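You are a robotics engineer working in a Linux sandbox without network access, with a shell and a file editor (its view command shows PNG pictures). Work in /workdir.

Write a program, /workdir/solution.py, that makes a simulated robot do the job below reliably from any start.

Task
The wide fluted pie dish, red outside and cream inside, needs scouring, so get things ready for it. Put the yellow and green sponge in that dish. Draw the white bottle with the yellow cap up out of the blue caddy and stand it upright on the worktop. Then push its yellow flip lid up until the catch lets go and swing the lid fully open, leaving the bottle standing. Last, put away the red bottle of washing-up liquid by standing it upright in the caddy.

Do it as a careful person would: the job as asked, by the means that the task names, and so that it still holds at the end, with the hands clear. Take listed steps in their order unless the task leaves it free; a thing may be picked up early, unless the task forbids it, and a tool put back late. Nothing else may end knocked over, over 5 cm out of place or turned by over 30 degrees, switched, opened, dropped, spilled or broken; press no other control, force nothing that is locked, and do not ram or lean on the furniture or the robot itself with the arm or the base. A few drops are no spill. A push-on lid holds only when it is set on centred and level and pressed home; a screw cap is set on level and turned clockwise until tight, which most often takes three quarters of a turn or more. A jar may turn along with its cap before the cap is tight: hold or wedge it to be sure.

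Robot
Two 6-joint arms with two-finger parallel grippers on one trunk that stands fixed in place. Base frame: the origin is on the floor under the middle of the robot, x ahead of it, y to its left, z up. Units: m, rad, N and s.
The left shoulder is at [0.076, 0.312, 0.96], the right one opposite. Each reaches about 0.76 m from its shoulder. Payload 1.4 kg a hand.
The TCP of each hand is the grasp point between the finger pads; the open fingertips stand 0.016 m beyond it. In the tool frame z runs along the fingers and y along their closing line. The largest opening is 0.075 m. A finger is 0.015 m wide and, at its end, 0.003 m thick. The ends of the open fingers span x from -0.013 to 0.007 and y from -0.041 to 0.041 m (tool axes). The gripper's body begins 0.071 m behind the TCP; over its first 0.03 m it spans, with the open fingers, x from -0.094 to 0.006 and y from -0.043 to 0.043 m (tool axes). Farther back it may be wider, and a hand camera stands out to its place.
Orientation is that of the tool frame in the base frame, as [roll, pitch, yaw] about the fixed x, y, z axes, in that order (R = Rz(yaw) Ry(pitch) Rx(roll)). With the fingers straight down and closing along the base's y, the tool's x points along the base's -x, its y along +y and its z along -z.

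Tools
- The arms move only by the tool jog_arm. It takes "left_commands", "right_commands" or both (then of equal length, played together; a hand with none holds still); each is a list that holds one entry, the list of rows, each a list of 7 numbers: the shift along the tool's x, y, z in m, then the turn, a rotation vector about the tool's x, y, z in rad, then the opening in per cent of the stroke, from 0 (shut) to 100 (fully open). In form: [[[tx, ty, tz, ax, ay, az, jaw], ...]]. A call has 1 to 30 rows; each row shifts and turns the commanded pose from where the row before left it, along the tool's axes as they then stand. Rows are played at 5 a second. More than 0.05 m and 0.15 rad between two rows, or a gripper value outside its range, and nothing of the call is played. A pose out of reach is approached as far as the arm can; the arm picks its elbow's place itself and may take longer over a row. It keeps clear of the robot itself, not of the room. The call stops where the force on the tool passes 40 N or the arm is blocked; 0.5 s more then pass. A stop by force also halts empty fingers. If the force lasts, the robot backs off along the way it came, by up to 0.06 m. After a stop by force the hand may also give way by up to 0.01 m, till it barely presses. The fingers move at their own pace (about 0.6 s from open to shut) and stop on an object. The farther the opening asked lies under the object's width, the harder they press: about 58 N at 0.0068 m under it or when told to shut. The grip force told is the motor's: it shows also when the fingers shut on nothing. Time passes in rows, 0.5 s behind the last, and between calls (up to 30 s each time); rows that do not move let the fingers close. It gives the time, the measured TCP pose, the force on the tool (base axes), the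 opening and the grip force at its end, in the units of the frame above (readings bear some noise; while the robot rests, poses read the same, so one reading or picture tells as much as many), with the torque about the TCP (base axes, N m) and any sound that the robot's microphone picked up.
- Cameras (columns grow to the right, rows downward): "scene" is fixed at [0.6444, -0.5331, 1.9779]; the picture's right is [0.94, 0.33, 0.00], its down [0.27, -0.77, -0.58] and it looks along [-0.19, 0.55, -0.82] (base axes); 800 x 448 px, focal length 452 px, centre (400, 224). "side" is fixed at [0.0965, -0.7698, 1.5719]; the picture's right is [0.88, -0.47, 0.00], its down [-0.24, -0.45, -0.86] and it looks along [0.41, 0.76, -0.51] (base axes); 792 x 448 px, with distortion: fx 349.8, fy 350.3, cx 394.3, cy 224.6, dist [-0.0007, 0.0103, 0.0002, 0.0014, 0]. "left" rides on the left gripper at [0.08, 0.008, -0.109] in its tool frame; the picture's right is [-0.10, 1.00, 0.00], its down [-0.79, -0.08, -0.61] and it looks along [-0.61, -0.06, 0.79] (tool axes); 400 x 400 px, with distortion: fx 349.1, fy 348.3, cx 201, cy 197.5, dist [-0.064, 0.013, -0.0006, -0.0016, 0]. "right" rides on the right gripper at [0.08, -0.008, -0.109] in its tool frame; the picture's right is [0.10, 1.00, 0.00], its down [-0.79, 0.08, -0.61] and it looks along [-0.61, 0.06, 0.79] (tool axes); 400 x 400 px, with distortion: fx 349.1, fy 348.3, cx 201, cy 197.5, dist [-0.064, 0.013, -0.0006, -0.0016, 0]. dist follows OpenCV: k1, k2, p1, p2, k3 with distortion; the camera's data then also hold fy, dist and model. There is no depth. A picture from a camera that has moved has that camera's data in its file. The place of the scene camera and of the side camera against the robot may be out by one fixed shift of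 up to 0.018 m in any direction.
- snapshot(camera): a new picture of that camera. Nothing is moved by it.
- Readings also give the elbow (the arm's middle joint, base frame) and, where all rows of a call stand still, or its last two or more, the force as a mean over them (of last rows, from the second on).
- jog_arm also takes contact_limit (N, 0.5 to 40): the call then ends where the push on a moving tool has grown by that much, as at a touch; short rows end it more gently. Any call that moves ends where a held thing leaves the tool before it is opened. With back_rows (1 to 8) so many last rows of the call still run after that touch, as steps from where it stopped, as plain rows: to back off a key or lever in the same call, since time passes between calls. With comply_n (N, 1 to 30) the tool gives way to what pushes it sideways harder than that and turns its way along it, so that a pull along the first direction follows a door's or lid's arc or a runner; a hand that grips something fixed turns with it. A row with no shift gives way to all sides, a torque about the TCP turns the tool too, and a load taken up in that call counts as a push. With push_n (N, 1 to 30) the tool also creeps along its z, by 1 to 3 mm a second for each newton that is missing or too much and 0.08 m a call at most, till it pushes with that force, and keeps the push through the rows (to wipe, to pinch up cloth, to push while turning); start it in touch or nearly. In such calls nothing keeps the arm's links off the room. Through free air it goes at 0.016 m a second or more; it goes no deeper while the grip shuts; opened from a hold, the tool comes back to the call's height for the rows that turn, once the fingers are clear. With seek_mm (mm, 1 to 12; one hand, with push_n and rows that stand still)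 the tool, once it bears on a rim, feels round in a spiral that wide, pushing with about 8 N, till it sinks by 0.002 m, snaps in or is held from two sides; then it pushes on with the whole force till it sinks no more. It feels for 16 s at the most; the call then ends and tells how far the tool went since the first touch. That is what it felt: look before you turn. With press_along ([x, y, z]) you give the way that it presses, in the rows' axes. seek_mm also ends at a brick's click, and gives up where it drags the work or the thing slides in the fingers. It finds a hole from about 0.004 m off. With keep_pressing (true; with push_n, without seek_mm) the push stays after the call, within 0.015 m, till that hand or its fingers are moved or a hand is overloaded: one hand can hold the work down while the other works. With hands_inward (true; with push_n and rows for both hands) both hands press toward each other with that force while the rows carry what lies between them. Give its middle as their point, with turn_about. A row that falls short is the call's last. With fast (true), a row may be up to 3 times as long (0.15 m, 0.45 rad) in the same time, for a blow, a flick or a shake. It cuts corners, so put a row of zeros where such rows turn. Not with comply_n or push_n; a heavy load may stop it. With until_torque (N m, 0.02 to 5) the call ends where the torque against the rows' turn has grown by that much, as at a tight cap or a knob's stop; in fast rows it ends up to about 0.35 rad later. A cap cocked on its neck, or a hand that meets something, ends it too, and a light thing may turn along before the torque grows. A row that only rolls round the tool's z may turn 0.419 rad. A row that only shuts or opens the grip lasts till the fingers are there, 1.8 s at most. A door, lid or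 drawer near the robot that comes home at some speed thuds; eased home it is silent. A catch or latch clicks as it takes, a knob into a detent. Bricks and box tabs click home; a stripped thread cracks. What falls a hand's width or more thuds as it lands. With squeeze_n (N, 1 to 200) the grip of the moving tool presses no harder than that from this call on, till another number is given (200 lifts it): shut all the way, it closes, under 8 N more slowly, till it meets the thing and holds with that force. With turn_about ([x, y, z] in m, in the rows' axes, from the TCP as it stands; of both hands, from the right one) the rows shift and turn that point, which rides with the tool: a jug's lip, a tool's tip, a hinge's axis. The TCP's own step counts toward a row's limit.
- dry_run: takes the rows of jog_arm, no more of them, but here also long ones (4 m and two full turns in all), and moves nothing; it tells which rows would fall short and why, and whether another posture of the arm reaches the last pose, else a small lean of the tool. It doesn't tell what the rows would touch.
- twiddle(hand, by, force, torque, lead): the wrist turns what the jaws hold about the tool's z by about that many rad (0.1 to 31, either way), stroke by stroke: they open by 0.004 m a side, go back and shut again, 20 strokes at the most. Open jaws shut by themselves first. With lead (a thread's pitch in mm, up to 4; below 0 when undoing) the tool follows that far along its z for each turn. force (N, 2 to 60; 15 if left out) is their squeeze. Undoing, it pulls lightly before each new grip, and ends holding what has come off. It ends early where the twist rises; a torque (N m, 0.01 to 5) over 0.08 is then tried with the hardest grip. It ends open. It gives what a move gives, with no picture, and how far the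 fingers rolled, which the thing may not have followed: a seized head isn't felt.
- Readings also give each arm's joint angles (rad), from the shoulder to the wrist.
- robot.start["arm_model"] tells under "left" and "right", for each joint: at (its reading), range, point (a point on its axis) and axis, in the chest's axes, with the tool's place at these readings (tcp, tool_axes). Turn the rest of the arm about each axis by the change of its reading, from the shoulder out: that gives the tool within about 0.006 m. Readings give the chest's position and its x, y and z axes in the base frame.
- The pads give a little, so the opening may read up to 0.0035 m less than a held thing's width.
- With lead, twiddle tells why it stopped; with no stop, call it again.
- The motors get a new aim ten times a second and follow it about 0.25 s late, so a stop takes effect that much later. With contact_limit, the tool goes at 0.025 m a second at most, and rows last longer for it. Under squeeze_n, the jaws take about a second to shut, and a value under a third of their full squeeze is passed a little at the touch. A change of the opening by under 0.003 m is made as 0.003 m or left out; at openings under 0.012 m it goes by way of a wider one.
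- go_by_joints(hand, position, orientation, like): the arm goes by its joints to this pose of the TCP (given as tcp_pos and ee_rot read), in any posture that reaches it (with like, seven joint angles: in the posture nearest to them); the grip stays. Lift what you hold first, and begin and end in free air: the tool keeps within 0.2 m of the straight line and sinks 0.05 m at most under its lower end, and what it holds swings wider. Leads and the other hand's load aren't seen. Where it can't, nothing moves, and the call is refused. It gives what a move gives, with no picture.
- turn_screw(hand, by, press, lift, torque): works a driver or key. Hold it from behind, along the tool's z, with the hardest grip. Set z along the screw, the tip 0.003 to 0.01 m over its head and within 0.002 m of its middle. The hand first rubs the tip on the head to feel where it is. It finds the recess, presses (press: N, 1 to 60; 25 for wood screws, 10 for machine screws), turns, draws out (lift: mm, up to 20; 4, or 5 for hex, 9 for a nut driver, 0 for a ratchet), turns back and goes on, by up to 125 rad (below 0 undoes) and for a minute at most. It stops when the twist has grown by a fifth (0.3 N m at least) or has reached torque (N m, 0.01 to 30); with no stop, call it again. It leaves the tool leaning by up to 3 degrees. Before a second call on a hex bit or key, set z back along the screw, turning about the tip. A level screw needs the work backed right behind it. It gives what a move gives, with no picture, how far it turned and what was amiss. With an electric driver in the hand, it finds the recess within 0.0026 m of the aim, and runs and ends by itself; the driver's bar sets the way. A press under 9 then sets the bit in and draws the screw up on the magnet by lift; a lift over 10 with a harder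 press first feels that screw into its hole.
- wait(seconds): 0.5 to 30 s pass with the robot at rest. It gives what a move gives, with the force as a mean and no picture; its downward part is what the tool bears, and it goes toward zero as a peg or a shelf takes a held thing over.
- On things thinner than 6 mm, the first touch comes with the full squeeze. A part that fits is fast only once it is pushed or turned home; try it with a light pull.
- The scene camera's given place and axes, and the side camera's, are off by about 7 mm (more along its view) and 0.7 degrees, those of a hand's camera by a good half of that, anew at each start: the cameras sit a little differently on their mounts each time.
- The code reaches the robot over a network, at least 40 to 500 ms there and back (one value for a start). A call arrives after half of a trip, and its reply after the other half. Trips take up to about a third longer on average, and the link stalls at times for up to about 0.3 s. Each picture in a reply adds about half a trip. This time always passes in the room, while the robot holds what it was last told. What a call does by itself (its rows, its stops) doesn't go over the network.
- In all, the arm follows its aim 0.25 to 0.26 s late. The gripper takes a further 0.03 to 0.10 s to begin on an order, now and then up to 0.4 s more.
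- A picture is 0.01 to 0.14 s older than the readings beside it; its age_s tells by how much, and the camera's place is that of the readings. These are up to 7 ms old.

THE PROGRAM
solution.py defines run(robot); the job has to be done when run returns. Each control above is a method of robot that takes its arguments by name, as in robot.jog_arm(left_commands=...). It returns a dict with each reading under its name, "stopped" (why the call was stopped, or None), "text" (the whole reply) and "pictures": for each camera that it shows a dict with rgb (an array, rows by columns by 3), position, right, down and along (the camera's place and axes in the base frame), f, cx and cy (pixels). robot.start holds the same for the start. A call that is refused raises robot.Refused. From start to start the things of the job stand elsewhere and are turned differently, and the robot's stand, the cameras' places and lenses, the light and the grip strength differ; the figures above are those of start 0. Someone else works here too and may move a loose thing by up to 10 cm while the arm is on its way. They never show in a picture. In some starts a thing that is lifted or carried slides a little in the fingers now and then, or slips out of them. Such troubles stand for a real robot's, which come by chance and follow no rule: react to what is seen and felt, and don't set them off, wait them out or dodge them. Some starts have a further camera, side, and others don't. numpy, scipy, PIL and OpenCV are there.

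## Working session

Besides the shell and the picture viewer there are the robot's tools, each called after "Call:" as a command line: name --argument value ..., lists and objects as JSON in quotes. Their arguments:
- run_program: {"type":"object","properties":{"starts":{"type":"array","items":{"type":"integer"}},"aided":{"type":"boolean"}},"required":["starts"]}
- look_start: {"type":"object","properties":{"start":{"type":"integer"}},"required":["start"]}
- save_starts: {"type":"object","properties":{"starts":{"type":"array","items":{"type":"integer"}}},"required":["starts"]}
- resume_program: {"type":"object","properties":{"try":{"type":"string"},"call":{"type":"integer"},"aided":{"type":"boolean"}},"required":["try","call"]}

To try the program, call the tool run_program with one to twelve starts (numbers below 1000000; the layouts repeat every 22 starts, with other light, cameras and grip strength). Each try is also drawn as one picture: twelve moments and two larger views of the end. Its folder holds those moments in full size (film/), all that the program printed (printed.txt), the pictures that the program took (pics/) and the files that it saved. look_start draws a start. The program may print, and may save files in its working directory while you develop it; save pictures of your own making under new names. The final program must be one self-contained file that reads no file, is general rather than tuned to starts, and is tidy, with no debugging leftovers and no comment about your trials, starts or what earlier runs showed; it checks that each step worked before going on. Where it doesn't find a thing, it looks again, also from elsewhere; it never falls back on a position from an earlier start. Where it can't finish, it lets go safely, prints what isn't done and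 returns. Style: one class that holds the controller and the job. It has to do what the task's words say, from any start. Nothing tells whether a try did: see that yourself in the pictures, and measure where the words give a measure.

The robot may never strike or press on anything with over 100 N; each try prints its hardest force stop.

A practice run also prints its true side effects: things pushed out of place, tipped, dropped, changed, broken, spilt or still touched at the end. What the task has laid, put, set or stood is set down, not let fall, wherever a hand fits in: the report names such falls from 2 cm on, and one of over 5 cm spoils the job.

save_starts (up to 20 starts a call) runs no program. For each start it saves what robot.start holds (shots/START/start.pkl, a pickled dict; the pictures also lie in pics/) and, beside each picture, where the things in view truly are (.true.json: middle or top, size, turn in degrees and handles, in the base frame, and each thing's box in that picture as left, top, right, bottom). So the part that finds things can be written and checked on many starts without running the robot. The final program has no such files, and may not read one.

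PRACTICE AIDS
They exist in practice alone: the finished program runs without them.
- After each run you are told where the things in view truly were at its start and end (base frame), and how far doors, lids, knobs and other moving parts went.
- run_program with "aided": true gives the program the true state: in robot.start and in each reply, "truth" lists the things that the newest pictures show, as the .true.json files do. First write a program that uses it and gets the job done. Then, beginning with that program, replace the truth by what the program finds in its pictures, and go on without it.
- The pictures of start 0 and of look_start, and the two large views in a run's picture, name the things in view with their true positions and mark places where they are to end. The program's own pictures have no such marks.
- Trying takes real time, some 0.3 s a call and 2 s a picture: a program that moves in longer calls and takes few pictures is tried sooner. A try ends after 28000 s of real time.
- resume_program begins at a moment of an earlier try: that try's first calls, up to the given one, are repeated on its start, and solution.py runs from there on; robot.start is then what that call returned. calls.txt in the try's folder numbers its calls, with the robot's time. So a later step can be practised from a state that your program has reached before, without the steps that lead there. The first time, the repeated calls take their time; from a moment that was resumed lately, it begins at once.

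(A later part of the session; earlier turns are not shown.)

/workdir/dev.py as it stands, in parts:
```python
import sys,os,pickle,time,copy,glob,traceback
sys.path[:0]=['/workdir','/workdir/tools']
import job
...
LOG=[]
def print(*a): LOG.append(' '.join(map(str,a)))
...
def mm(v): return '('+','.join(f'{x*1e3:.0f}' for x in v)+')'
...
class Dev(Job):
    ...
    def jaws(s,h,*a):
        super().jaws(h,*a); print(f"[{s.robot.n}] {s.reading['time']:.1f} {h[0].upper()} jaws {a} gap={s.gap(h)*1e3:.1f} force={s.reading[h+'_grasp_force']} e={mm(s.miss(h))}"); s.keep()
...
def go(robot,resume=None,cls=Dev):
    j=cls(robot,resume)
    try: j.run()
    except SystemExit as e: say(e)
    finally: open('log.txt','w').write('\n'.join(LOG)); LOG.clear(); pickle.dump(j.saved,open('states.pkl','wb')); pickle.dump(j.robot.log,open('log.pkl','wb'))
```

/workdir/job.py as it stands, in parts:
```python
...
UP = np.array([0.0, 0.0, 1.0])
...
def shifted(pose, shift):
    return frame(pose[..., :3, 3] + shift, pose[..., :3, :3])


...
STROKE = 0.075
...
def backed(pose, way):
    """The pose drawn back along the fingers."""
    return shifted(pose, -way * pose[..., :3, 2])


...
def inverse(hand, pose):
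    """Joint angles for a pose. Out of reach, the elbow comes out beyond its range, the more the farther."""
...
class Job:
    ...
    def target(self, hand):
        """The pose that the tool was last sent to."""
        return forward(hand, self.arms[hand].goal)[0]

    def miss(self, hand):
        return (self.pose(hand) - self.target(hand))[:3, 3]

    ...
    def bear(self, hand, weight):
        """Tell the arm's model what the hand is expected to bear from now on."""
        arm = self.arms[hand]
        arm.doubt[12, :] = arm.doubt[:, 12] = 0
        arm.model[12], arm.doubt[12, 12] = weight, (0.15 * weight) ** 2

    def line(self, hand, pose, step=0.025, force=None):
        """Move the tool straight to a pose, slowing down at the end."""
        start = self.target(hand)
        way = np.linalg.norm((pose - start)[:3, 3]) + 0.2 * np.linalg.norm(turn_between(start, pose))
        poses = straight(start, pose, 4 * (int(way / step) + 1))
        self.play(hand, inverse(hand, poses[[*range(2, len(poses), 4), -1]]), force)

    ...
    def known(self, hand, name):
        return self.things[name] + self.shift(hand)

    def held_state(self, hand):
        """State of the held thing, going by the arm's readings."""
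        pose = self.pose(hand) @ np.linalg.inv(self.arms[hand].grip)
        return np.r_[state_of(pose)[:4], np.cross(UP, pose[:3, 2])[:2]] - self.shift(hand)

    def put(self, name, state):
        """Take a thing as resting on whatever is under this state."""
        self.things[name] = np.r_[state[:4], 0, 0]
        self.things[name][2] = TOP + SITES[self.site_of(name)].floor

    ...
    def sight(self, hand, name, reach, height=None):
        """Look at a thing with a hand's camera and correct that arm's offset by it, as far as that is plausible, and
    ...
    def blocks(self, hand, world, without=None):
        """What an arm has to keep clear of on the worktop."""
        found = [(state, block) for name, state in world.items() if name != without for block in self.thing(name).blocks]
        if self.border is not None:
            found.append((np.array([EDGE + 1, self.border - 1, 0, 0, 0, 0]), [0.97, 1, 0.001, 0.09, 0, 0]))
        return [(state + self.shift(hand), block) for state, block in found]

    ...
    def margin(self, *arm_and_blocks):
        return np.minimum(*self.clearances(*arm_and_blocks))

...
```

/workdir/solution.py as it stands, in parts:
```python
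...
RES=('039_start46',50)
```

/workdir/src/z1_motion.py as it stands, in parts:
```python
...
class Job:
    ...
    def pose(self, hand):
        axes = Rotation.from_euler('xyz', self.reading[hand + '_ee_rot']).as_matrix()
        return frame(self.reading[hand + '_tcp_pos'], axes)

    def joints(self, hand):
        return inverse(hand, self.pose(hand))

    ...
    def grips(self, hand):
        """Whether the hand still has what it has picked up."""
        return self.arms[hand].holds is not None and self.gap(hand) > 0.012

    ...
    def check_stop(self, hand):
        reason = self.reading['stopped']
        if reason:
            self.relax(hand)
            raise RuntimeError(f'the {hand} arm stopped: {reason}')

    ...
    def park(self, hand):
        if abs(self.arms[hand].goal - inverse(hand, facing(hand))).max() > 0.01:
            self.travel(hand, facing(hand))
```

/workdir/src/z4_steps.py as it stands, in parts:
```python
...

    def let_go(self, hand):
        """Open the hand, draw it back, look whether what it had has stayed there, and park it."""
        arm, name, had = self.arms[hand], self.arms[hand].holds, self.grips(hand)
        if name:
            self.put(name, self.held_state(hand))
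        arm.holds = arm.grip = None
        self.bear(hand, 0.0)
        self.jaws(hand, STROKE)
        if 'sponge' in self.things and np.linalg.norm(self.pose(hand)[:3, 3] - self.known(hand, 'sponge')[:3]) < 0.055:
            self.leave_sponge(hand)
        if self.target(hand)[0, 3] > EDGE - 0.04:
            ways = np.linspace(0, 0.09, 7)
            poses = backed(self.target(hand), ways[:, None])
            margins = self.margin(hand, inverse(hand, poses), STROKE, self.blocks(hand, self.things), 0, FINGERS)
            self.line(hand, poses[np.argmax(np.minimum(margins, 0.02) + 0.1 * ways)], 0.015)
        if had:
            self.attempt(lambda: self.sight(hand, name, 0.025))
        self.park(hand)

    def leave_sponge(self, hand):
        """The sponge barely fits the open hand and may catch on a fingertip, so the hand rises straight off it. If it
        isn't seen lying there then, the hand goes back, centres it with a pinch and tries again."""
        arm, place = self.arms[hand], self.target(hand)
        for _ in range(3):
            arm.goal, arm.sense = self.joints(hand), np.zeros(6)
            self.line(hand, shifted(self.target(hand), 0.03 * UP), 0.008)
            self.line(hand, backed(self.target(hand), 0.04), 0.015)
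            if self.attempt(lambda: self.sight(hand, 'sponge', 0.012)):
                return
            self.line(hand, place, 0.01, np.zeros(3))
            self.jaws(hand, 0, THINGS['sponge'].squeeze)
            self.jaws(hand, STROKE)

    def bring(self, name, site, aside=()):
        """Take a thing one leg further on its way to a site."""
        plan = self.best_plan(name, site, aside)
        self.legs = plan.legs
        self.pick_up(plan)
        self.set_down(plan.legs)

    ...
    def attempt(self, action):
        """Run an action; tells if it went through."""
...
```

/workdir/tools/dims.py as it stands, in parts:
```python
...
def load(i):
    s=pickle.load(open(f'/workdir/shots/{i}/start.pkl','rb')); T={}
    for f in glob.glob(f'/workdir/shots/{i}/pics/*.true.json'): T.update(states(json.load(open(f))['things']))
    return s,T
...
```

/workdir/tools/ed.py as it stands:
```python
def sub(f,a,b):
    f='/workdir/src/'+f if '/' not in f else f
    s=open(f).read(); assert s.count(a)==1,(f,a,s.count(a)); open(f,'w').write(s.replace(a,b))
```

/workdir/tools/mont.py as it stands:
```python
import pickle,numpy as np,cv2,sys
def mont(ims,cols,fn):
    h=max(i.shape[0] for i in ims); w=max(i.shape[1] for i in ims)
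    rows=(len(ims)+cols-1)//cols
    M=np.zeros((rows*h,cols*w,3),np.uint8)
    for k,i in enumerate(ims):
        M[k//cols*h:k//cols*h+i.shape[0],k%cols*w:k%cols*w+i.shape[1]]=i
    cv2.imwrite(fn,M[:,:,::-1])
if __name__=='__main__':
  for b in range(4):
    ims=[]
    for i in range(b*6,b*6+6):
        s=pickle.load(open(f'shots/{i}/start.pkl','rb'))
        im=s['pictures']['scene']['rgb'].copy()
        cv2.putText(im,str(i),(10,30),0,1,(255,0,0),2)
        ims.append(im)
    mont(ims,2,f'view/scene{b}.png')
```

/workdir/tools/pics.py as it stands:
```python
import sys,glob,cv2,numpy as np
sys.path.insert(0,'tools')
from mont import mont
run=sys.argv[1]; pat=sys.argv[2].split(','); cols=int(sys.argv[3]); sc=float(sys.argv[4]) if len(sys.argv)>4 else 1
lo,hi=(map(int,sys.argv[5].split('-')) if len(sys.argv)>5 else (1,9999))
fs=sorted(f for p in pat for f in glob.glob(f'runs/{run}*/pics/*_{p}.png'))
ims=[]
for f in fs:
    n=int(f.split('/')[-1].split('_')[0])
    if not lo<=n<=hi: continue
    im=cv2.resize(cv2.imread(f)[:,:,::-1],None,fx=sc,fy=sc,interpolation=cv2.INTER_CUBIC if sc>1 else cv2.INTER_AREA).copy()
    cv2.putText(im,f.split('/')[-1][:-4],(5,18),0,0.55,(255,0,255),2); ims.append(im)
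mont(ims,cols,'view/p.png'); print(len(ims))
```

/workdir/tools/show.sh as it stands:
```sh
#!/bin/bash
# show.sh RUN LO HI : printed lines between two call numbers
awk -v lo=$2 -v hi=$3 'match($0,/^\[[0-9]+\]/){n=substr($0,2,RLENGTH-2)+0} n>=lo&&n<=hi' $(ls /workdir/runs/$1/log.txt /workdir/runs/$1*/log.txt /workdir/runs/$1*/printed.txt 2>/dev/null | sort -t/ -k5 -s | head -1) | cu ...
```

Call:
resume_program --try "039_start46" --call 50 --aided true

```text
start 46: the program ran to its end; ended at 148 s after 8 calls; force stops 0; side effects: none; picture: runs/045_start46/film.png
truly, at the start (base frame, m): sponge middle [0.43, -0.088, 0.939]; pie dish middle [0.673, -0.19, 0.945], turned -123.0 degrees; cream cleaner middle [0.541, 0.098, 1.03], turned -90.0 degrees; main worktop top [0.74, -0.16, 0.923], turned -90.0 degrees; cream cleaner flip lid middle [0.541, 0.098, 1.137], turned to -0.0 degrees (shut 0.0, open 150.0); washing-up liquid middle [0.418, -0.248, 1.035], turned -22.0 degrees; carry caddy middle [0.6, 0.188, 1.028], turned -90.0 degrees; cutlery drawer middle [0.575, 0.399, 0.718], slid to 0.0 (shut 0.0, open 0.42); grey-blue bowl middle [0.55, -0.602, 0.965], turned -90.0 degrees
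truly, at the end (base frame, m): sponge middle [0.653, -0.174, 0.946]; pie dish middle [0.673, -0.19, 0.945], turned -123.0 degrees; cream cleaner middle [0.541, 0.098, 1.03], turned -90.0 degrees; main worktop top [0.74, -0.16, 0.923], turned -90.0 degrees; cream cleaner flip lid middle [0.541, 0.098, 1.137], turned to -0.0 degrees (shut 0.0, open 150.0); washing-up liquid middle [0.494, -0.307, 1.035], turned -18.0 degrees; carry caddy middle [0.6, 0.188, 1.028], turned -90.0 degrees
truly, parts that move: cream cleaner flip lid turns from 0 (shut) to 150 (open) degrees: -0 at the start, -0 to -0 on the way, -0 at the end; cutlery drawer slides from 0 (shut) to 420 (open) mm: 0 at the start, 0 to 0 on the way, 0 at the end; front lid clip turns from 0 (shut) to 90 (open) degrees: 0 at the start, 0 to 0 on the way, 0 at the end; right lid clip turns from 0 (shut) to 90 (open) degrees: 0 at the start, 0 to 0 on the way, 0 at the end; left lid clip turns from 0 (shut) to 90 (open) degrees: 0 at the start, 0 to 0 on the way, 0 at the end; back lid clip turns from 0 (shut) to 90 (open) degrees: 0 at the start, 0 to 0 on the way, 0 at the end
[51] 135.3 R jaws (0.075,) gap=75.1 force=0.0 e=(-1,1,4)
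[52] 137.3 R let_go>leave_sponge>line p=(641,-177,980) hp=1,39 e=(-1,-2,-6) 0.4d aim=(1,1,13) w=0.0 gap=75.1
[53] 139.1 R let_go>leave_sponge>line p=(610,-176,1009) hp=1,39 e=(-0,-0,-1) 0.3d aim=(-3,1,4) w=0.0 gap=75.1
[54] sight R sponge (0.666,-0.173,0.922,179) reach 0.012 lean [0.8 1.4] sup 0.59  offset (19,-2,-9) vs true (13,1,-8) 1
[55] 142.5 R let_go>line p=(540,-175,1068) hp=1,39 e=(-1,2,1) 0.1d aim=(-3,-1,1) w=0.0 gap=75.1
[56] sight R sponge (0.666,-0.173,0.918,179) reach 0.025 lean [0.8 1.8] sup 0.42  offset (18,-2,-13) vs true (13,1,-12) 1
[57] 147.5 R let_go>park>travel>swing p=(276,-298,1184) hp=-0,29 e=(-4,2,4) 0.7d aim=(1,-3,-6) w=0.0 gap=75.1
[58] survey 14 unsure [] w(0.524,0.118,0.927,-90)(-17,20) r(0.484,-0.299,0.923,-24)(-10,8) c(0.580,0.208,0.923,-88)(-20,20) d(0.657,-0.173,0.923,-90)(-16,17) s(0.643,-0.158,0.931,178)(-10,16)
      TRUE d(0.673,-0.190,0.923,-123) c(0.600,0.188,0.923,-90) w(0.541,0.098,0.927,-90) r(0.494,-0.307,0.923,-18) s(0.653,-0.174,0.930,177) tilts [] lid -0.0
```

```bash
cd /workdir && sed -i 's/shifted(self.target(hand), 0.03 \* UP), 0.008)/shifted(self.target(hand), 0.035 * UP), 0.008)/' src/z4_steps.py && python3 tools/build.py && cat > t_rel.py <<'E'
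import sys
sys.path.insert(0,'/workdir')
import dev
from dev import *
class T(Dev):
    def run(s):
        h=[h for h,a in s.arms.items() if a.holds][0]; arm=s.arms[h]
        s.put('sponge',s.held_state(h))
        arm.holds=arm.grip=None; s.bear(h,0.0)
        P=shifted(s.target(h),0.004*UP); side=P[:3,1]; Z=np.zeros(3)
        for off in (-0.004,-0.006,0.006,-0.007,-0.008):
            s.jaws(h,STROKE)
            s.line(h,shifted(P,off*side),0.004,Z); print('== off',off,'real',round((off+s.miss(h)@side)*1e3,1))
            s.leave_sponge(h); x=s.robot.truth['sponge']; print('sponge',mm(x['centre']),x['top_z'])
            if x['top_z']>0.97: break
            s.line(h,shifted(P,off*side*0.5),0.01,Z)
            s.jaws(h,0,10)
            s.line(h,shifted(P,0.008*UP),0.01,Z); s.line(h,P,0.005,Z)
        for l in LOG:
            if 'jaws' not in l and ' R line' not in l and ' R  p=' not in l: builtins.print(l[:170])
def run(robot): dev.go(robot,RES,T)
E
(cat t_rel.py; echo "RES=('039_start56',27)") > solution.py
```

```text
(no output)
```

Call:
resume_program --try "039_start56" --call 27 --aided true

```text
start 56: the program ran to its end; ended at 254 s after 81 calls; force stops 0; side effects: none; picture: runs/046_start56/film.png
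truly, at the start (base frame, m): sponge middle [0.441, -0.105, 0.939]; pie dish middle [0.652, -0.14, 0.945], turned -174.0 degrees; cream cleaner middle [0.505, 0.15, 1.03], turned -90.0 degrees; main worktop top [0.74, -0.16, 0.923], turned -90.0 degrees; cream cleaner flip lid middle [0.505, 0.15, 1.137], turned to -0.0 degrees (shut 0.0, open 150.0); washing-up liquid middle [0.454, -0.269, 1.035], turned 164.0 degrees; carry caddy middle [0.564, 0.24, 1.028], turned -90.0 degrees; grey-blue bowl middle [0.514, -0.55, 0.965], turned -90.0 degrees
truly, at the end (base frame, m): sponge middle [0.691, -0.094, 0.946]; pie dish middle [0.652, -0.14, 0.945], turned -175.0 degrees; cream cleaner middle [0.505, 0.15, 1.03], turned -90.0 degrees; main worktop top [0.74, -0.16, 0.923], turned -90.0 degrees; cream cleaner flip lid middle [0.505, 0.15, 1.137], turned to -0.0 degrees (shut 0.0, open 150.0); washing-up liquid middle [0.454, -0.269, 1.035], turned 164.0 degrees; carry caddy middle [0.564, 0.24, 1.028], turned -90.0 degrees; front lid clip middle [0.875, -0.09, 0.929], turned to 0.0 degrees (shut 0.0, open 90.0); clip box lid middle [0.96, -0.09, 0.927], turned -90.0 degrees; right lid clip middle [0.96, -0.201, 0.929], turned to 0.0 degrees (shut 0.0, open 90.0); left lid clip middle [0.96, 0.021, 0.929], turned to 0.0 degrees (shut 0.0, open 90.0); clear clip box middle [0.824, 0.2, 0.969], turned -90.0 degrees; white stuffing bowl middle [0.959, -0.36, 0.971], turned -90.0 degrees; back lid clip middle [1.045, -0.09, 0.929], turned to 0.0 degrees (shut 0.0, open 90.0); kitchen scale middle [0.739, -0.54, 0.932], turned -90.0 degrees; grey-blue bowl middle [0.514, -0.55, 0.965], turned -90.0 degrees
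truly, parts that move: cream cleaner flip lid turns from 0 (shut) to 150 (open) degrees: -0 at the start, -0 to -0 on the way, -0 at the end; front lid clip turns from 0 (shut) to 90 (open) degrees: 0 at the start, 0 to 0 on the way, 0 at the end; right lid clip turns from 0 (shut) to 90 (open) degrees: 0 at the start, 0 to 0 on the way, 0 at the end; left lid clip turns from 0 (shut) to 90 (open) degrees: 0 at the start, 0 to 0 on the way, 0 at the end; back lid clip turns from 0 (shut) to 90 (open) degrees: 0 at the start, 0 to 0 on the way, 0 at the end
,1) 0.2d aim=(3,0,4) w=0.0 gap=75.0
[70] 159.3 R leave_sponge>line p=(625,-137,1058) hp=12,30 e=(5,0,5) 2.4d aim=(5,4,7) w=0.0 gap=75.0
[71] sight R sponge (0.681,-0.110,0.966,-0) reach 0.012 lean [2.6 5.7] sup 0.01  offset (35,39,18) vs true (5,-29,36) 22
Trouble: the right camera does not show the sponge where it should be
[72] 163.3 R leave_sponge>line p=(647,-133,988) hp=12,35 e=(8,1,17) 2.8d aim=(4,1,-6) w=0.0 gap=75.0
[75] 173.2 R leave_sponge>line p=(646,-136,1025) hp=12,35 e=(-3,-1,1) 0.2d aim=(3,2,4) w=0.0 gap=74.6
[76] 174.9 R leave_sponge>line p=(612,-144,1039) hp=12,36 e=(-5,-2,-7) 1.4d aim=(2,3,8) w=0.0 gap=74.6
[77] sight R sponge (0.682,-0.118,0.952,7) reach 0.012 lean [1.1 0.5] sup 0.02  offset (35,39,18) vs true (10,-38,22) 24
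Trouble: the right camera does not show the sponge where it should be
[78] 178.7 R leave_sponge>line p=(646,-131,983) hp=12,36 e=(7,3,12) 2.1d aim=(2,3,-11) w=0.0 gap=74.6
sponge (679,-78,947) 0.965
== off -0.008 real -9.4
[87] 201.8 R leave_sponge>line p=(647,-136,1021) hp=11,35 e=(-1,-0,2) 0.6d aim=(4,1,3) w=0.0 gap=74.8
[88] 203.5 R leave_sponge>line p=(612,-144,1038) hp=11,37 e=(-5,-2,-4) 1.0d aim=(4,3,7) w=0.0 gap=74.8
[89] sight R sponge (0.681,-0.113,0.956,10) reach 0.012 lean [1.2 0.1] sup 0.03  offset (35,39,18) vs true (5,-28,26) 40
Trouble: the right camera does not show the sponge where it should be
[90] 207.2 R leave_sponge>line p=(648,-133,984) hp=12,36 e=(9,2,13) 2.3d aim=(3,-0,-13) w=0.0 gap=74.8
[93] 216.8 R leave_sponge>line p=(651,-134,1023) hp=11,35 e=(1,-0,8) 1.2d aim=(4,2,-3) w=0.0 gap=75.0
[94] 218.6 R leave_sponge>line p=(616,-141,1036) hp=11,37 e=(-2,-1,-2) 1.0d aim=(3,3,5) w=0.0 gap=75.0
[95] sight R sponge (0.684,-0.119,0.957,11) reach 0.012 lean [1.3 0.1] sup 0.03  offset (35,39,18) vs true (2,-33,27) 45
Trouble: the right camera does not show the sponge where it should be
[96] 222.0 R leave_sponge>line p=(649,-133,980) hp=12,36 e=(10,2,8) 2.2d aim=(2,0,-14) w=0.0 gap=75.0
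[99] 231.6 R leave_sponge>line p=(654,-133,1013) hp=12,35 e=(3,1,7) 1.2d aim=(3,2,-5) w=0.0 gap=75.0
[100] 233.3 R leave_sponge>line p=(620,-141,1028) hp=12,37 e=(1,-0,-2) 0.6d aim=(0,3,4) w=0.0 gap=75.0
[101] sight R sponge (0.677,-0.109,0.956,5) reach 0.012 lean [1.7 0.2] sup 0.13  offset (35,39,18) vs true (-15,-15,26) 50
Trouble: the right camera does not show the sponge where it should be
[102] 236.6 R leave_sponge>line p=(647,-132,975) hp=12,37 e=(8,3,4) 1.1d aim=(2,3,-12) w=0.0 gap=75.0
sponge (694,-89,947) 0.963
```

```bash
cd /workdir; grep -v -E "jaws|^\[[0-9]+\] [0-9.]+ R (line)? p=" runs/046_start56/log.txt | head -40 | cut -c1-170; python3 tools/pics.py 046_start56 right 6 0.65
```

```text
== off -0.004 real -1.8
[30] 73.2 R leave_sponge>line p=(639,-128,1012) hp=12,38 e=(0,1,2) 0.1d aim=(1,-0,-6) w=0.0 gap=75.0
[31] 74.9 R leave_sponge>line p=(607,-136,1033) hp=12,39 e=(-1,-0,-2) 0.8d aim=(-1,-0,4) w=0.0 gap=75.0
[32] sight R sponge (0.664,-0.118,0.946,8) reach 0.012 lean [ 1.6 -3.6] sup 0.45  offset (17,41,15) vs true (11,8,16) -1
sponge (653,-126,946) 0.962
  [37] MOVED sponge (5,-11,-7) None
  !! 37 right hand out of reach, approached as far as the arm can row 1 (row 1: the arm can't take that pose from this posture; short by 0.0 m and 0.052 rad)
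== off -0.006 real -7.6
  [39] MOVED sponge (-3,11,8) None
[39] 90.9 R leave_sponge>line p=(644,-134,1005) hp=11,30 e=(-1,-0,2) 3.4d aim=(3,1,11) w=0.0 gap=75.0
  [40] MOVED sponge (-34,-7,2) None
[40] 92.7 R leave_sponge>line p=(609,-142,1008) hp=11,33 e=(-3,-2,-18) 0.7d aim=(-0,1,7) w=0.0 gap=75.0
[41] sight R sponge (0.664,-0.118,0.946,8) reach 0.012 lean [0. 0.] sup 0.00  offset (17,41,15) vs true (28,18,-1) -5
Trouble: the right camera does not show the sponge where it should be
[42] 96.1 R leave_sponge>line p=(638,-132,971) hp=12,36 e=(-1,1,-0) 2.3d aim=(2,-1,-4) w=0.0 gap=75.0
[45] 103.8 R leave_sponge>line p=(638,-132,999) hp=12,34 e=(-2,0,-9) 1.4d aim=(2,0,9) w=0.0 gap=75.0
[46] 105.5 R leave_sponge>line p=(604,-141,1009) hp=12,36 e=(-3,-2,-23) 0.8d aim=(-0,1,7) w=0.0 gap=75.0
[47] sight R sponge (0.677,-0.124,0.949,8) reach 0.012 lean [ 1.3 -3.6] sup 0.47  offset (30,35,18) vs true (11,8,19) -1
sponge (666,-132,946) 0.962
== off 0.006 real 5.5
[54] 123.0 R leave_sponge>line p=(632,-124,999) hp=12,37 e=(-3,-2,-12) 0.4d aim=(2,1,10) w=0.0 gap=75.0
[55] 124.7 R leave_sponge>line p=(598,-132,1017) hp=12,38 e=(-6,-3,-18) 1.7d aim=(-0,2,7) w=0.0 gap=75.0
[56] sight R sponge (0.682,-0.120,0.949,9) reach 0.012 lean [ 1.5 -3.1] sup 0.48  offset (35,39,18) vs true (11,8,19) -1
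sponge (671,-128,946) 0.962
  [58] MOVED sponge (5,26,-1) None
  [61] MOVED sponge (-2,23,0) None
== off -0.007 real -0.8
[63] 142.3 R leave_sponge>line p=(643,-127,1007) hp=13,35 e=(-5,0,-13) 1.1d aim=(3,0,12) w=0.0 gap=75.0
[64] 144.0 R leave_sponge>line p=(611,-136,1031) hp=12,35 e=(-5,-1,-12) 1.5d aim=(0,1,7) w=0.0 gap=75.0
[65] sight R sponge (0.683,-0.120,0.953,8) reach 0.012 lean [1.1 0.3] sup 0.03  offset (35,39,18) vs true (7,-39,23) 30
Trouble: the right camera does not show the sponge where it should be
[66] 147.7 R leave_sponge>line p=(651,-130,996) hp=12,33 e=(12,4,24) 5.0d aim=(4,-1,-7) w=0.0 gap=75.0
[69] 157.5 R leave_sponge>line p=(650,-131,1032) hp=13,33 e=(-3,-1,1) 0.2d aim=(3,0,4) w=0.0 gap=75.0
[70] 159.3 R leave_sponge>line p=(625,-137,1058) hp=12,30 e=(5,0,5) 2.4d aim=(5,4,7) w=0.0 gap=75.0
[71] sight R sponge (0.681,-0.110,0.966,-0) reach 0.012 lean [2.6 5.7] sup 0.01  offset (35,39,18) vs true (5,-29,36) 22
Trouble: the right camera does not show the sponge where it should be
[72] 163.3 R leave_sponge>line p=(647,-133,988) hp=12,35 e=(8,1,17) 2.8d aim=(4,1,-6) w=0.0 gap=75.0
[75] 173.2 R leave_sponge>line p=(646,-136,1025) hp=12,35 e=(-3,-1,1) 0.2d aim=(3,2,4) w=0.0 gap=74.6
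[76] 174.9 R leave_sponge>line p=(612,-144,1039) hp=12,36 e=(-5,-2,-7) 1.4d aim=(2,3,8) w=0.0 gap=74.6
[77] sight R sponge (0.682,-0.118,0.952,7) reach 0.012 lean [1.1 0.5] sup 0.02  offset (35,39,18) vs true (10,-38,22) 24
10
```

View /workdir/view/p.png

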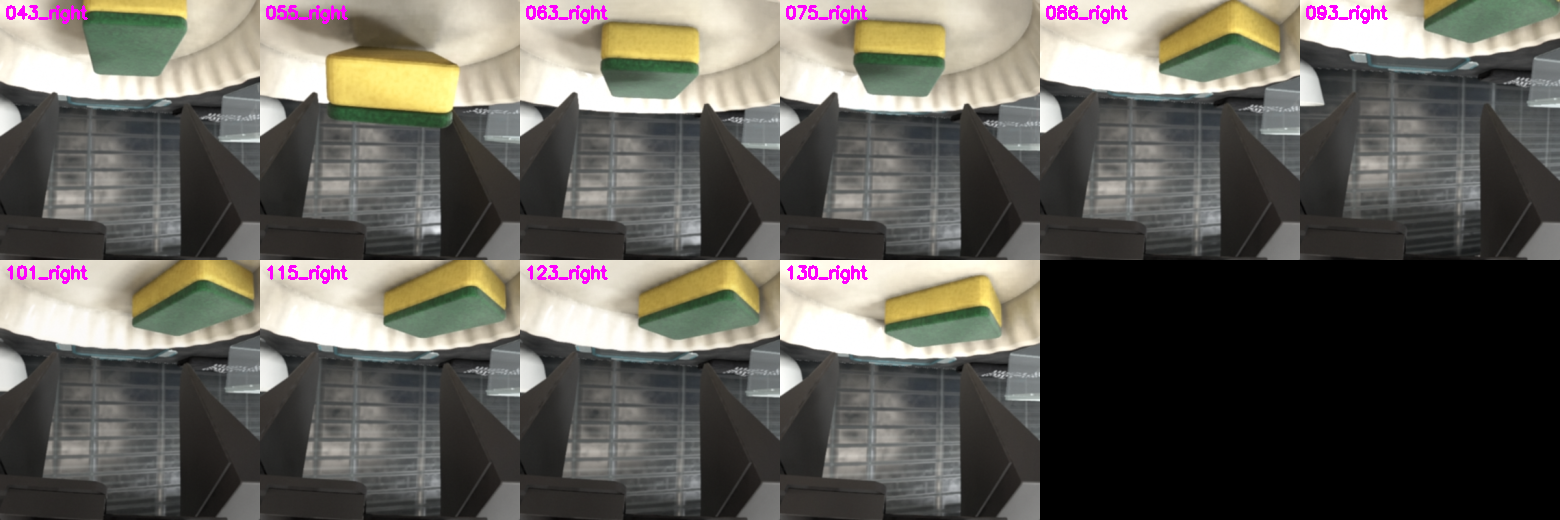

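```bash
cd /workdir && grep -h -E "^  !! " runs/03[3-9]_*/log.txt | sed -e 's/^  !! [0-9]* //' | cut -c1-150 | sort | uniq -c | sort -rn | head -20; grep -l "out of reach" runs/03[3-9]_*/log.txt; tools/show.sh 046_start56 33 39 220; python3 - <<'E'
import pickle
L=pickle.load(open('/workdir/runs/046_start56/log.pkl','rb'))
for n,r in L:
    if n in (10,): print(r['text'])
E
```

```text
      2 heard click
      1 heard thud, thud, thud
      1 heard thud, thud
runs/035_start34/log.txt
[33] 78.3 R line p=(638,-129,973) hp=12,38 e=(-0,1,2) 0.4d aim=(1,-2,-13) w=0.0 gap=75.0
[34] 82.3 R jaws (0, 10) gap=37.1 force=5.8 e=(4,2,5)
[35] 84.0 R line p=(641,-126,988) hp=12,37 e=(3,2,8) 1.2d aim=(-1,-1,-11) w=0.0 gap=26.0
[36] 85.6 R line p=(646,-126,981) hp=12,36 e=(8,1,9) 2.3d aim=(-7,-1,-21) w=0.0 gap=26.0
  [37] MOVED sponge (5,-11,-7) None
  !! 37 right hand out of reach, approached as far as the arm can row 1 (row 1: the arm can't take that pose from this posture; short by 0.0 m and 0.052 rad)
[37] 87.2 R jaws (0.075,) gap=75.0 force=0.0 e=(9,1,14)
[38] 88.8 R line p=(645,-134,968) hp=11,34 e=(6,-0,-3) 4.1d aim=(-6,-0,-9) w=0.0 gap=75.0
== off -0.006 real -7.6
  [39] MOVED sponge (-3,11,8) None
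[39] 90.9 R leave_sponge>line p=(644,-134,1005) hp=11,30 e=(-1,-0,2) 3.4d aim=(3,1,11) w=0.0 gap=75.0
  [40] MOVED sponge (-34,-7,2) None
```

```bash
cd /workdir && grep -n -B4 -A6 "out of reach" runs/035_start34/log.txt | cut -c1-220 | head -40; python3 - <<'E'
import pickle
L=pickle.load(open('/workdir/runs/046_start56/log.pkl','rb'))
for n,r in L:
    if any('reach' in k for k in r): print(n,r['text'][:1500]); print(r['stopped'])
E
grep -c "out of reach, appr" runs/0[12]*/log.txt runs/0[12]*/printed.txt runs/03[0-2]*/log.txt 2>/dev/null | grep -v ':0'
```

```text
118-[97] sight L red bottle (0.472,-0.296,0.964,-19) reach 0.025 lean [2.6 1.6] sup 0.56  offset (26,4,35) vs true (18,-27,41) -3
119-[98] 234.5 L pick_up>close_in>line p=(447,-260,1162) hp=-56,1 e=(-1,-0,1) 0.2d aim=(2,-1,-6) w=0.0 gap=74.9
120-[99] sight L red bottle (0.472,-0.299,0.966,-26) reach 0.025 lean [-0.3 -3.3] sup 0.72  offset (25,3,35) vs true (18,-30,43) -10
121-[99] 234.5 L pick_up>close_in>line p=(447,-260,1162) hp=-56,1 e=(-1,-0,1) 0.2d aim=(2,-1,-6) w=0.0 gap=74.9
122:Trouble: a pose is out of reach of the left arm
123-[101] 238.4 R jaws (0.075,) gap=74.6 force=0.1 e=(-0,0,-0)
124-[102] 239.8 R recover>let_go>park>travel>swing p=(277,-300,1184) hp=-0,29 e=(-3,-0,4) 0.9d aim=(-1,1,2) w=0.0 gap=74.6
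125-[104] 242.4 L jaws (0.075,) gap=74.9 force=0.1 e=(-1,-0,0)
126-[105] 245.1 L recover>let_go>line p=(400,-183,1162) hp=-56,2 e=(2,2,-2) 0.6d aim=(-1,3,6) w=0.0 gap=74.9
127-[106] 250.5 L recover>let_go>park>travel>swing p=(276,299,1178) hp=1,30 e=(-4,-1,-2) 0.6d aim=(-0,3,-1) w=0.0 gap=74.9
128-[107] survey 22 unsure [] w(0.452,-0.086,0.923,-57)(-4,-22) r(0.451,-0.280,0.931,-50)(-3,-11) c(0.561,0.220,0.923,-90)(-3,-20) d(0.653,-0.177,0.923,-90)(1,-37) s(0.631,-0.183,0.931,-2)(-4,-33)
37 time: 87.2
left_tcp_pos: [0.2763, 0.3002, 1.1858]
left_ee_rot: [3.14, 1.066, 3.131]
left_ft_force: [0.2, 1.0, 0.1]
left_mean force: [0.1, 0.56, 0.31]
left_moment: [0.01, 0.06, -0.04]
left_finger_gap: 0.075
left_grasp_force: 0.1
left_joint angles: [-0.014, -0.703, 0.0, 1.724, 1.052, 1.552, -0.01]
left_elbow: [-0.0913, 0.298, 1.1608]
right_tcp_pos: [0.6473, -0.1258, 0.9862]
right_ee_rot: [3.014, 0.96, -3.093]
right_ft_force: [-0.7, 0.0, 0.5]
right_mean force: [-0.06, -0.25, 0.47]
right_moment: [0.03, -0.01, 0.03]
right_finger_gap: 0.075
right_grasp_force: 0.0
right_joint angles: [0.3, 0.689, 0.0, 1.138, 0.351, 1.651, 0.143]
right_elbow: [0.2399, -0.2439, 1.164]
right hand out of reach, approached as far as the arm can: row 1 (row 1: the arm can't take that pose from this posture; short by 0.0 m and 0.052 rad)
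right joints allow a turn about the tool's z of: [1.92, -2.094]
chest position: [-0.0002, 0.0, 0.9601]
chest axes: [[1.0, 0.0, 0.0], [0.0, 1.0, 0.0], [0.0, 0.0, 1.0]]
None
runs/028_start6/printed.txt:1
```

```bash
cd /workdir && python3 - <<'E'
import sys,re; sys.path.insert(0,'tools')
from ed import sub
s=open('src/z4_steps.py').read()
a=s.index('    def let_go(self, hand):'); b=s.index('    def bring(self')
s=s[:a]+'''    def let_go(self, hand):
        """Open the hand, draw it back, look whether what it had has stayed there, and park it."""
        arm, name, had = self.arms[hand], self.arms[hand].holds, self.grips(hand)
        if name:
            self.put(name, self.held_state(hand))
        arm.holds = arm.grip = None
        self.bear(hand, 0.0)
        self.jaws(hand, STROKE)
        if 'sponge' in self.things and np.linalg.norm(self.pose(hand)[:3, 3] - self.known(hand, 'sponge')[:3]) < 0.055:
            self.leave_sponge(hand)
        elif self.target(hand)[0, 3] > EDGE - 0.04:
            ways = np.linspace(0, 0.09, 7)
            poses = backed(self.target(hand), ways[:, None])
            margins = self.margin(hand, inverse(hand, poses), STROKE, self.blocks(hand, self.things), 0, FINGERS)
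            self.line(hand, poses[np.argmax(np.minimum(margins, 0.02) + 0.1 * ways)], 0.015)
            if had:
                self.attempt(lambda: self.sight(hand, name, 0.025))
        self.park(hand)

    def leave_sponge(self, hand):
        """The sponge barely fits the open hand and may catch on a fingertip, so the hand rises straight off it. If it
        isn't seen lying there then, the hand goes back, centres it with a pinch and tries again."""
        arm, place = self.arms[hand], self.pose(hand)
        for again in (False, True, True):
            if again:
                self.line(hand, place, 0.01, np.zeros(3))
                self.jaws(hand, 0, THINGS['sponge'].squeeze)
                self.jaws(hand, STROKE)
            arm.goal, arm.sense = self.joints(hand), np.zeros(6)
            self.line(hand, shifted(self.target(hand), 0.035 * UP), 0.008)
            self.line(hand, backed(place, 0.07), 0.015)
            if self.attempt(lambda: self.sight(hand, 'sponge', 0.012)):
                return

'''+s[b:]
open('src/z4_steps.py','w').write(s)
sub('src/z1_motion.py',"        reason = self.reading['stopped']\n","        reason = 'a row fell short' if 'out of reach' in self.reading['text'] else self.reading['stopped']\n")
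E
tools/devsol.sh; grep -n "out of reach" runs/028_start6/printed.txt | cut -c1-250
```

```text
13:  !! 113 right hand out of reach, approached as far as the arm can row 4 (row 4: joint 4 at its end (1 is at the shoulder); short by 0.016 m and 0.035 rad)
```

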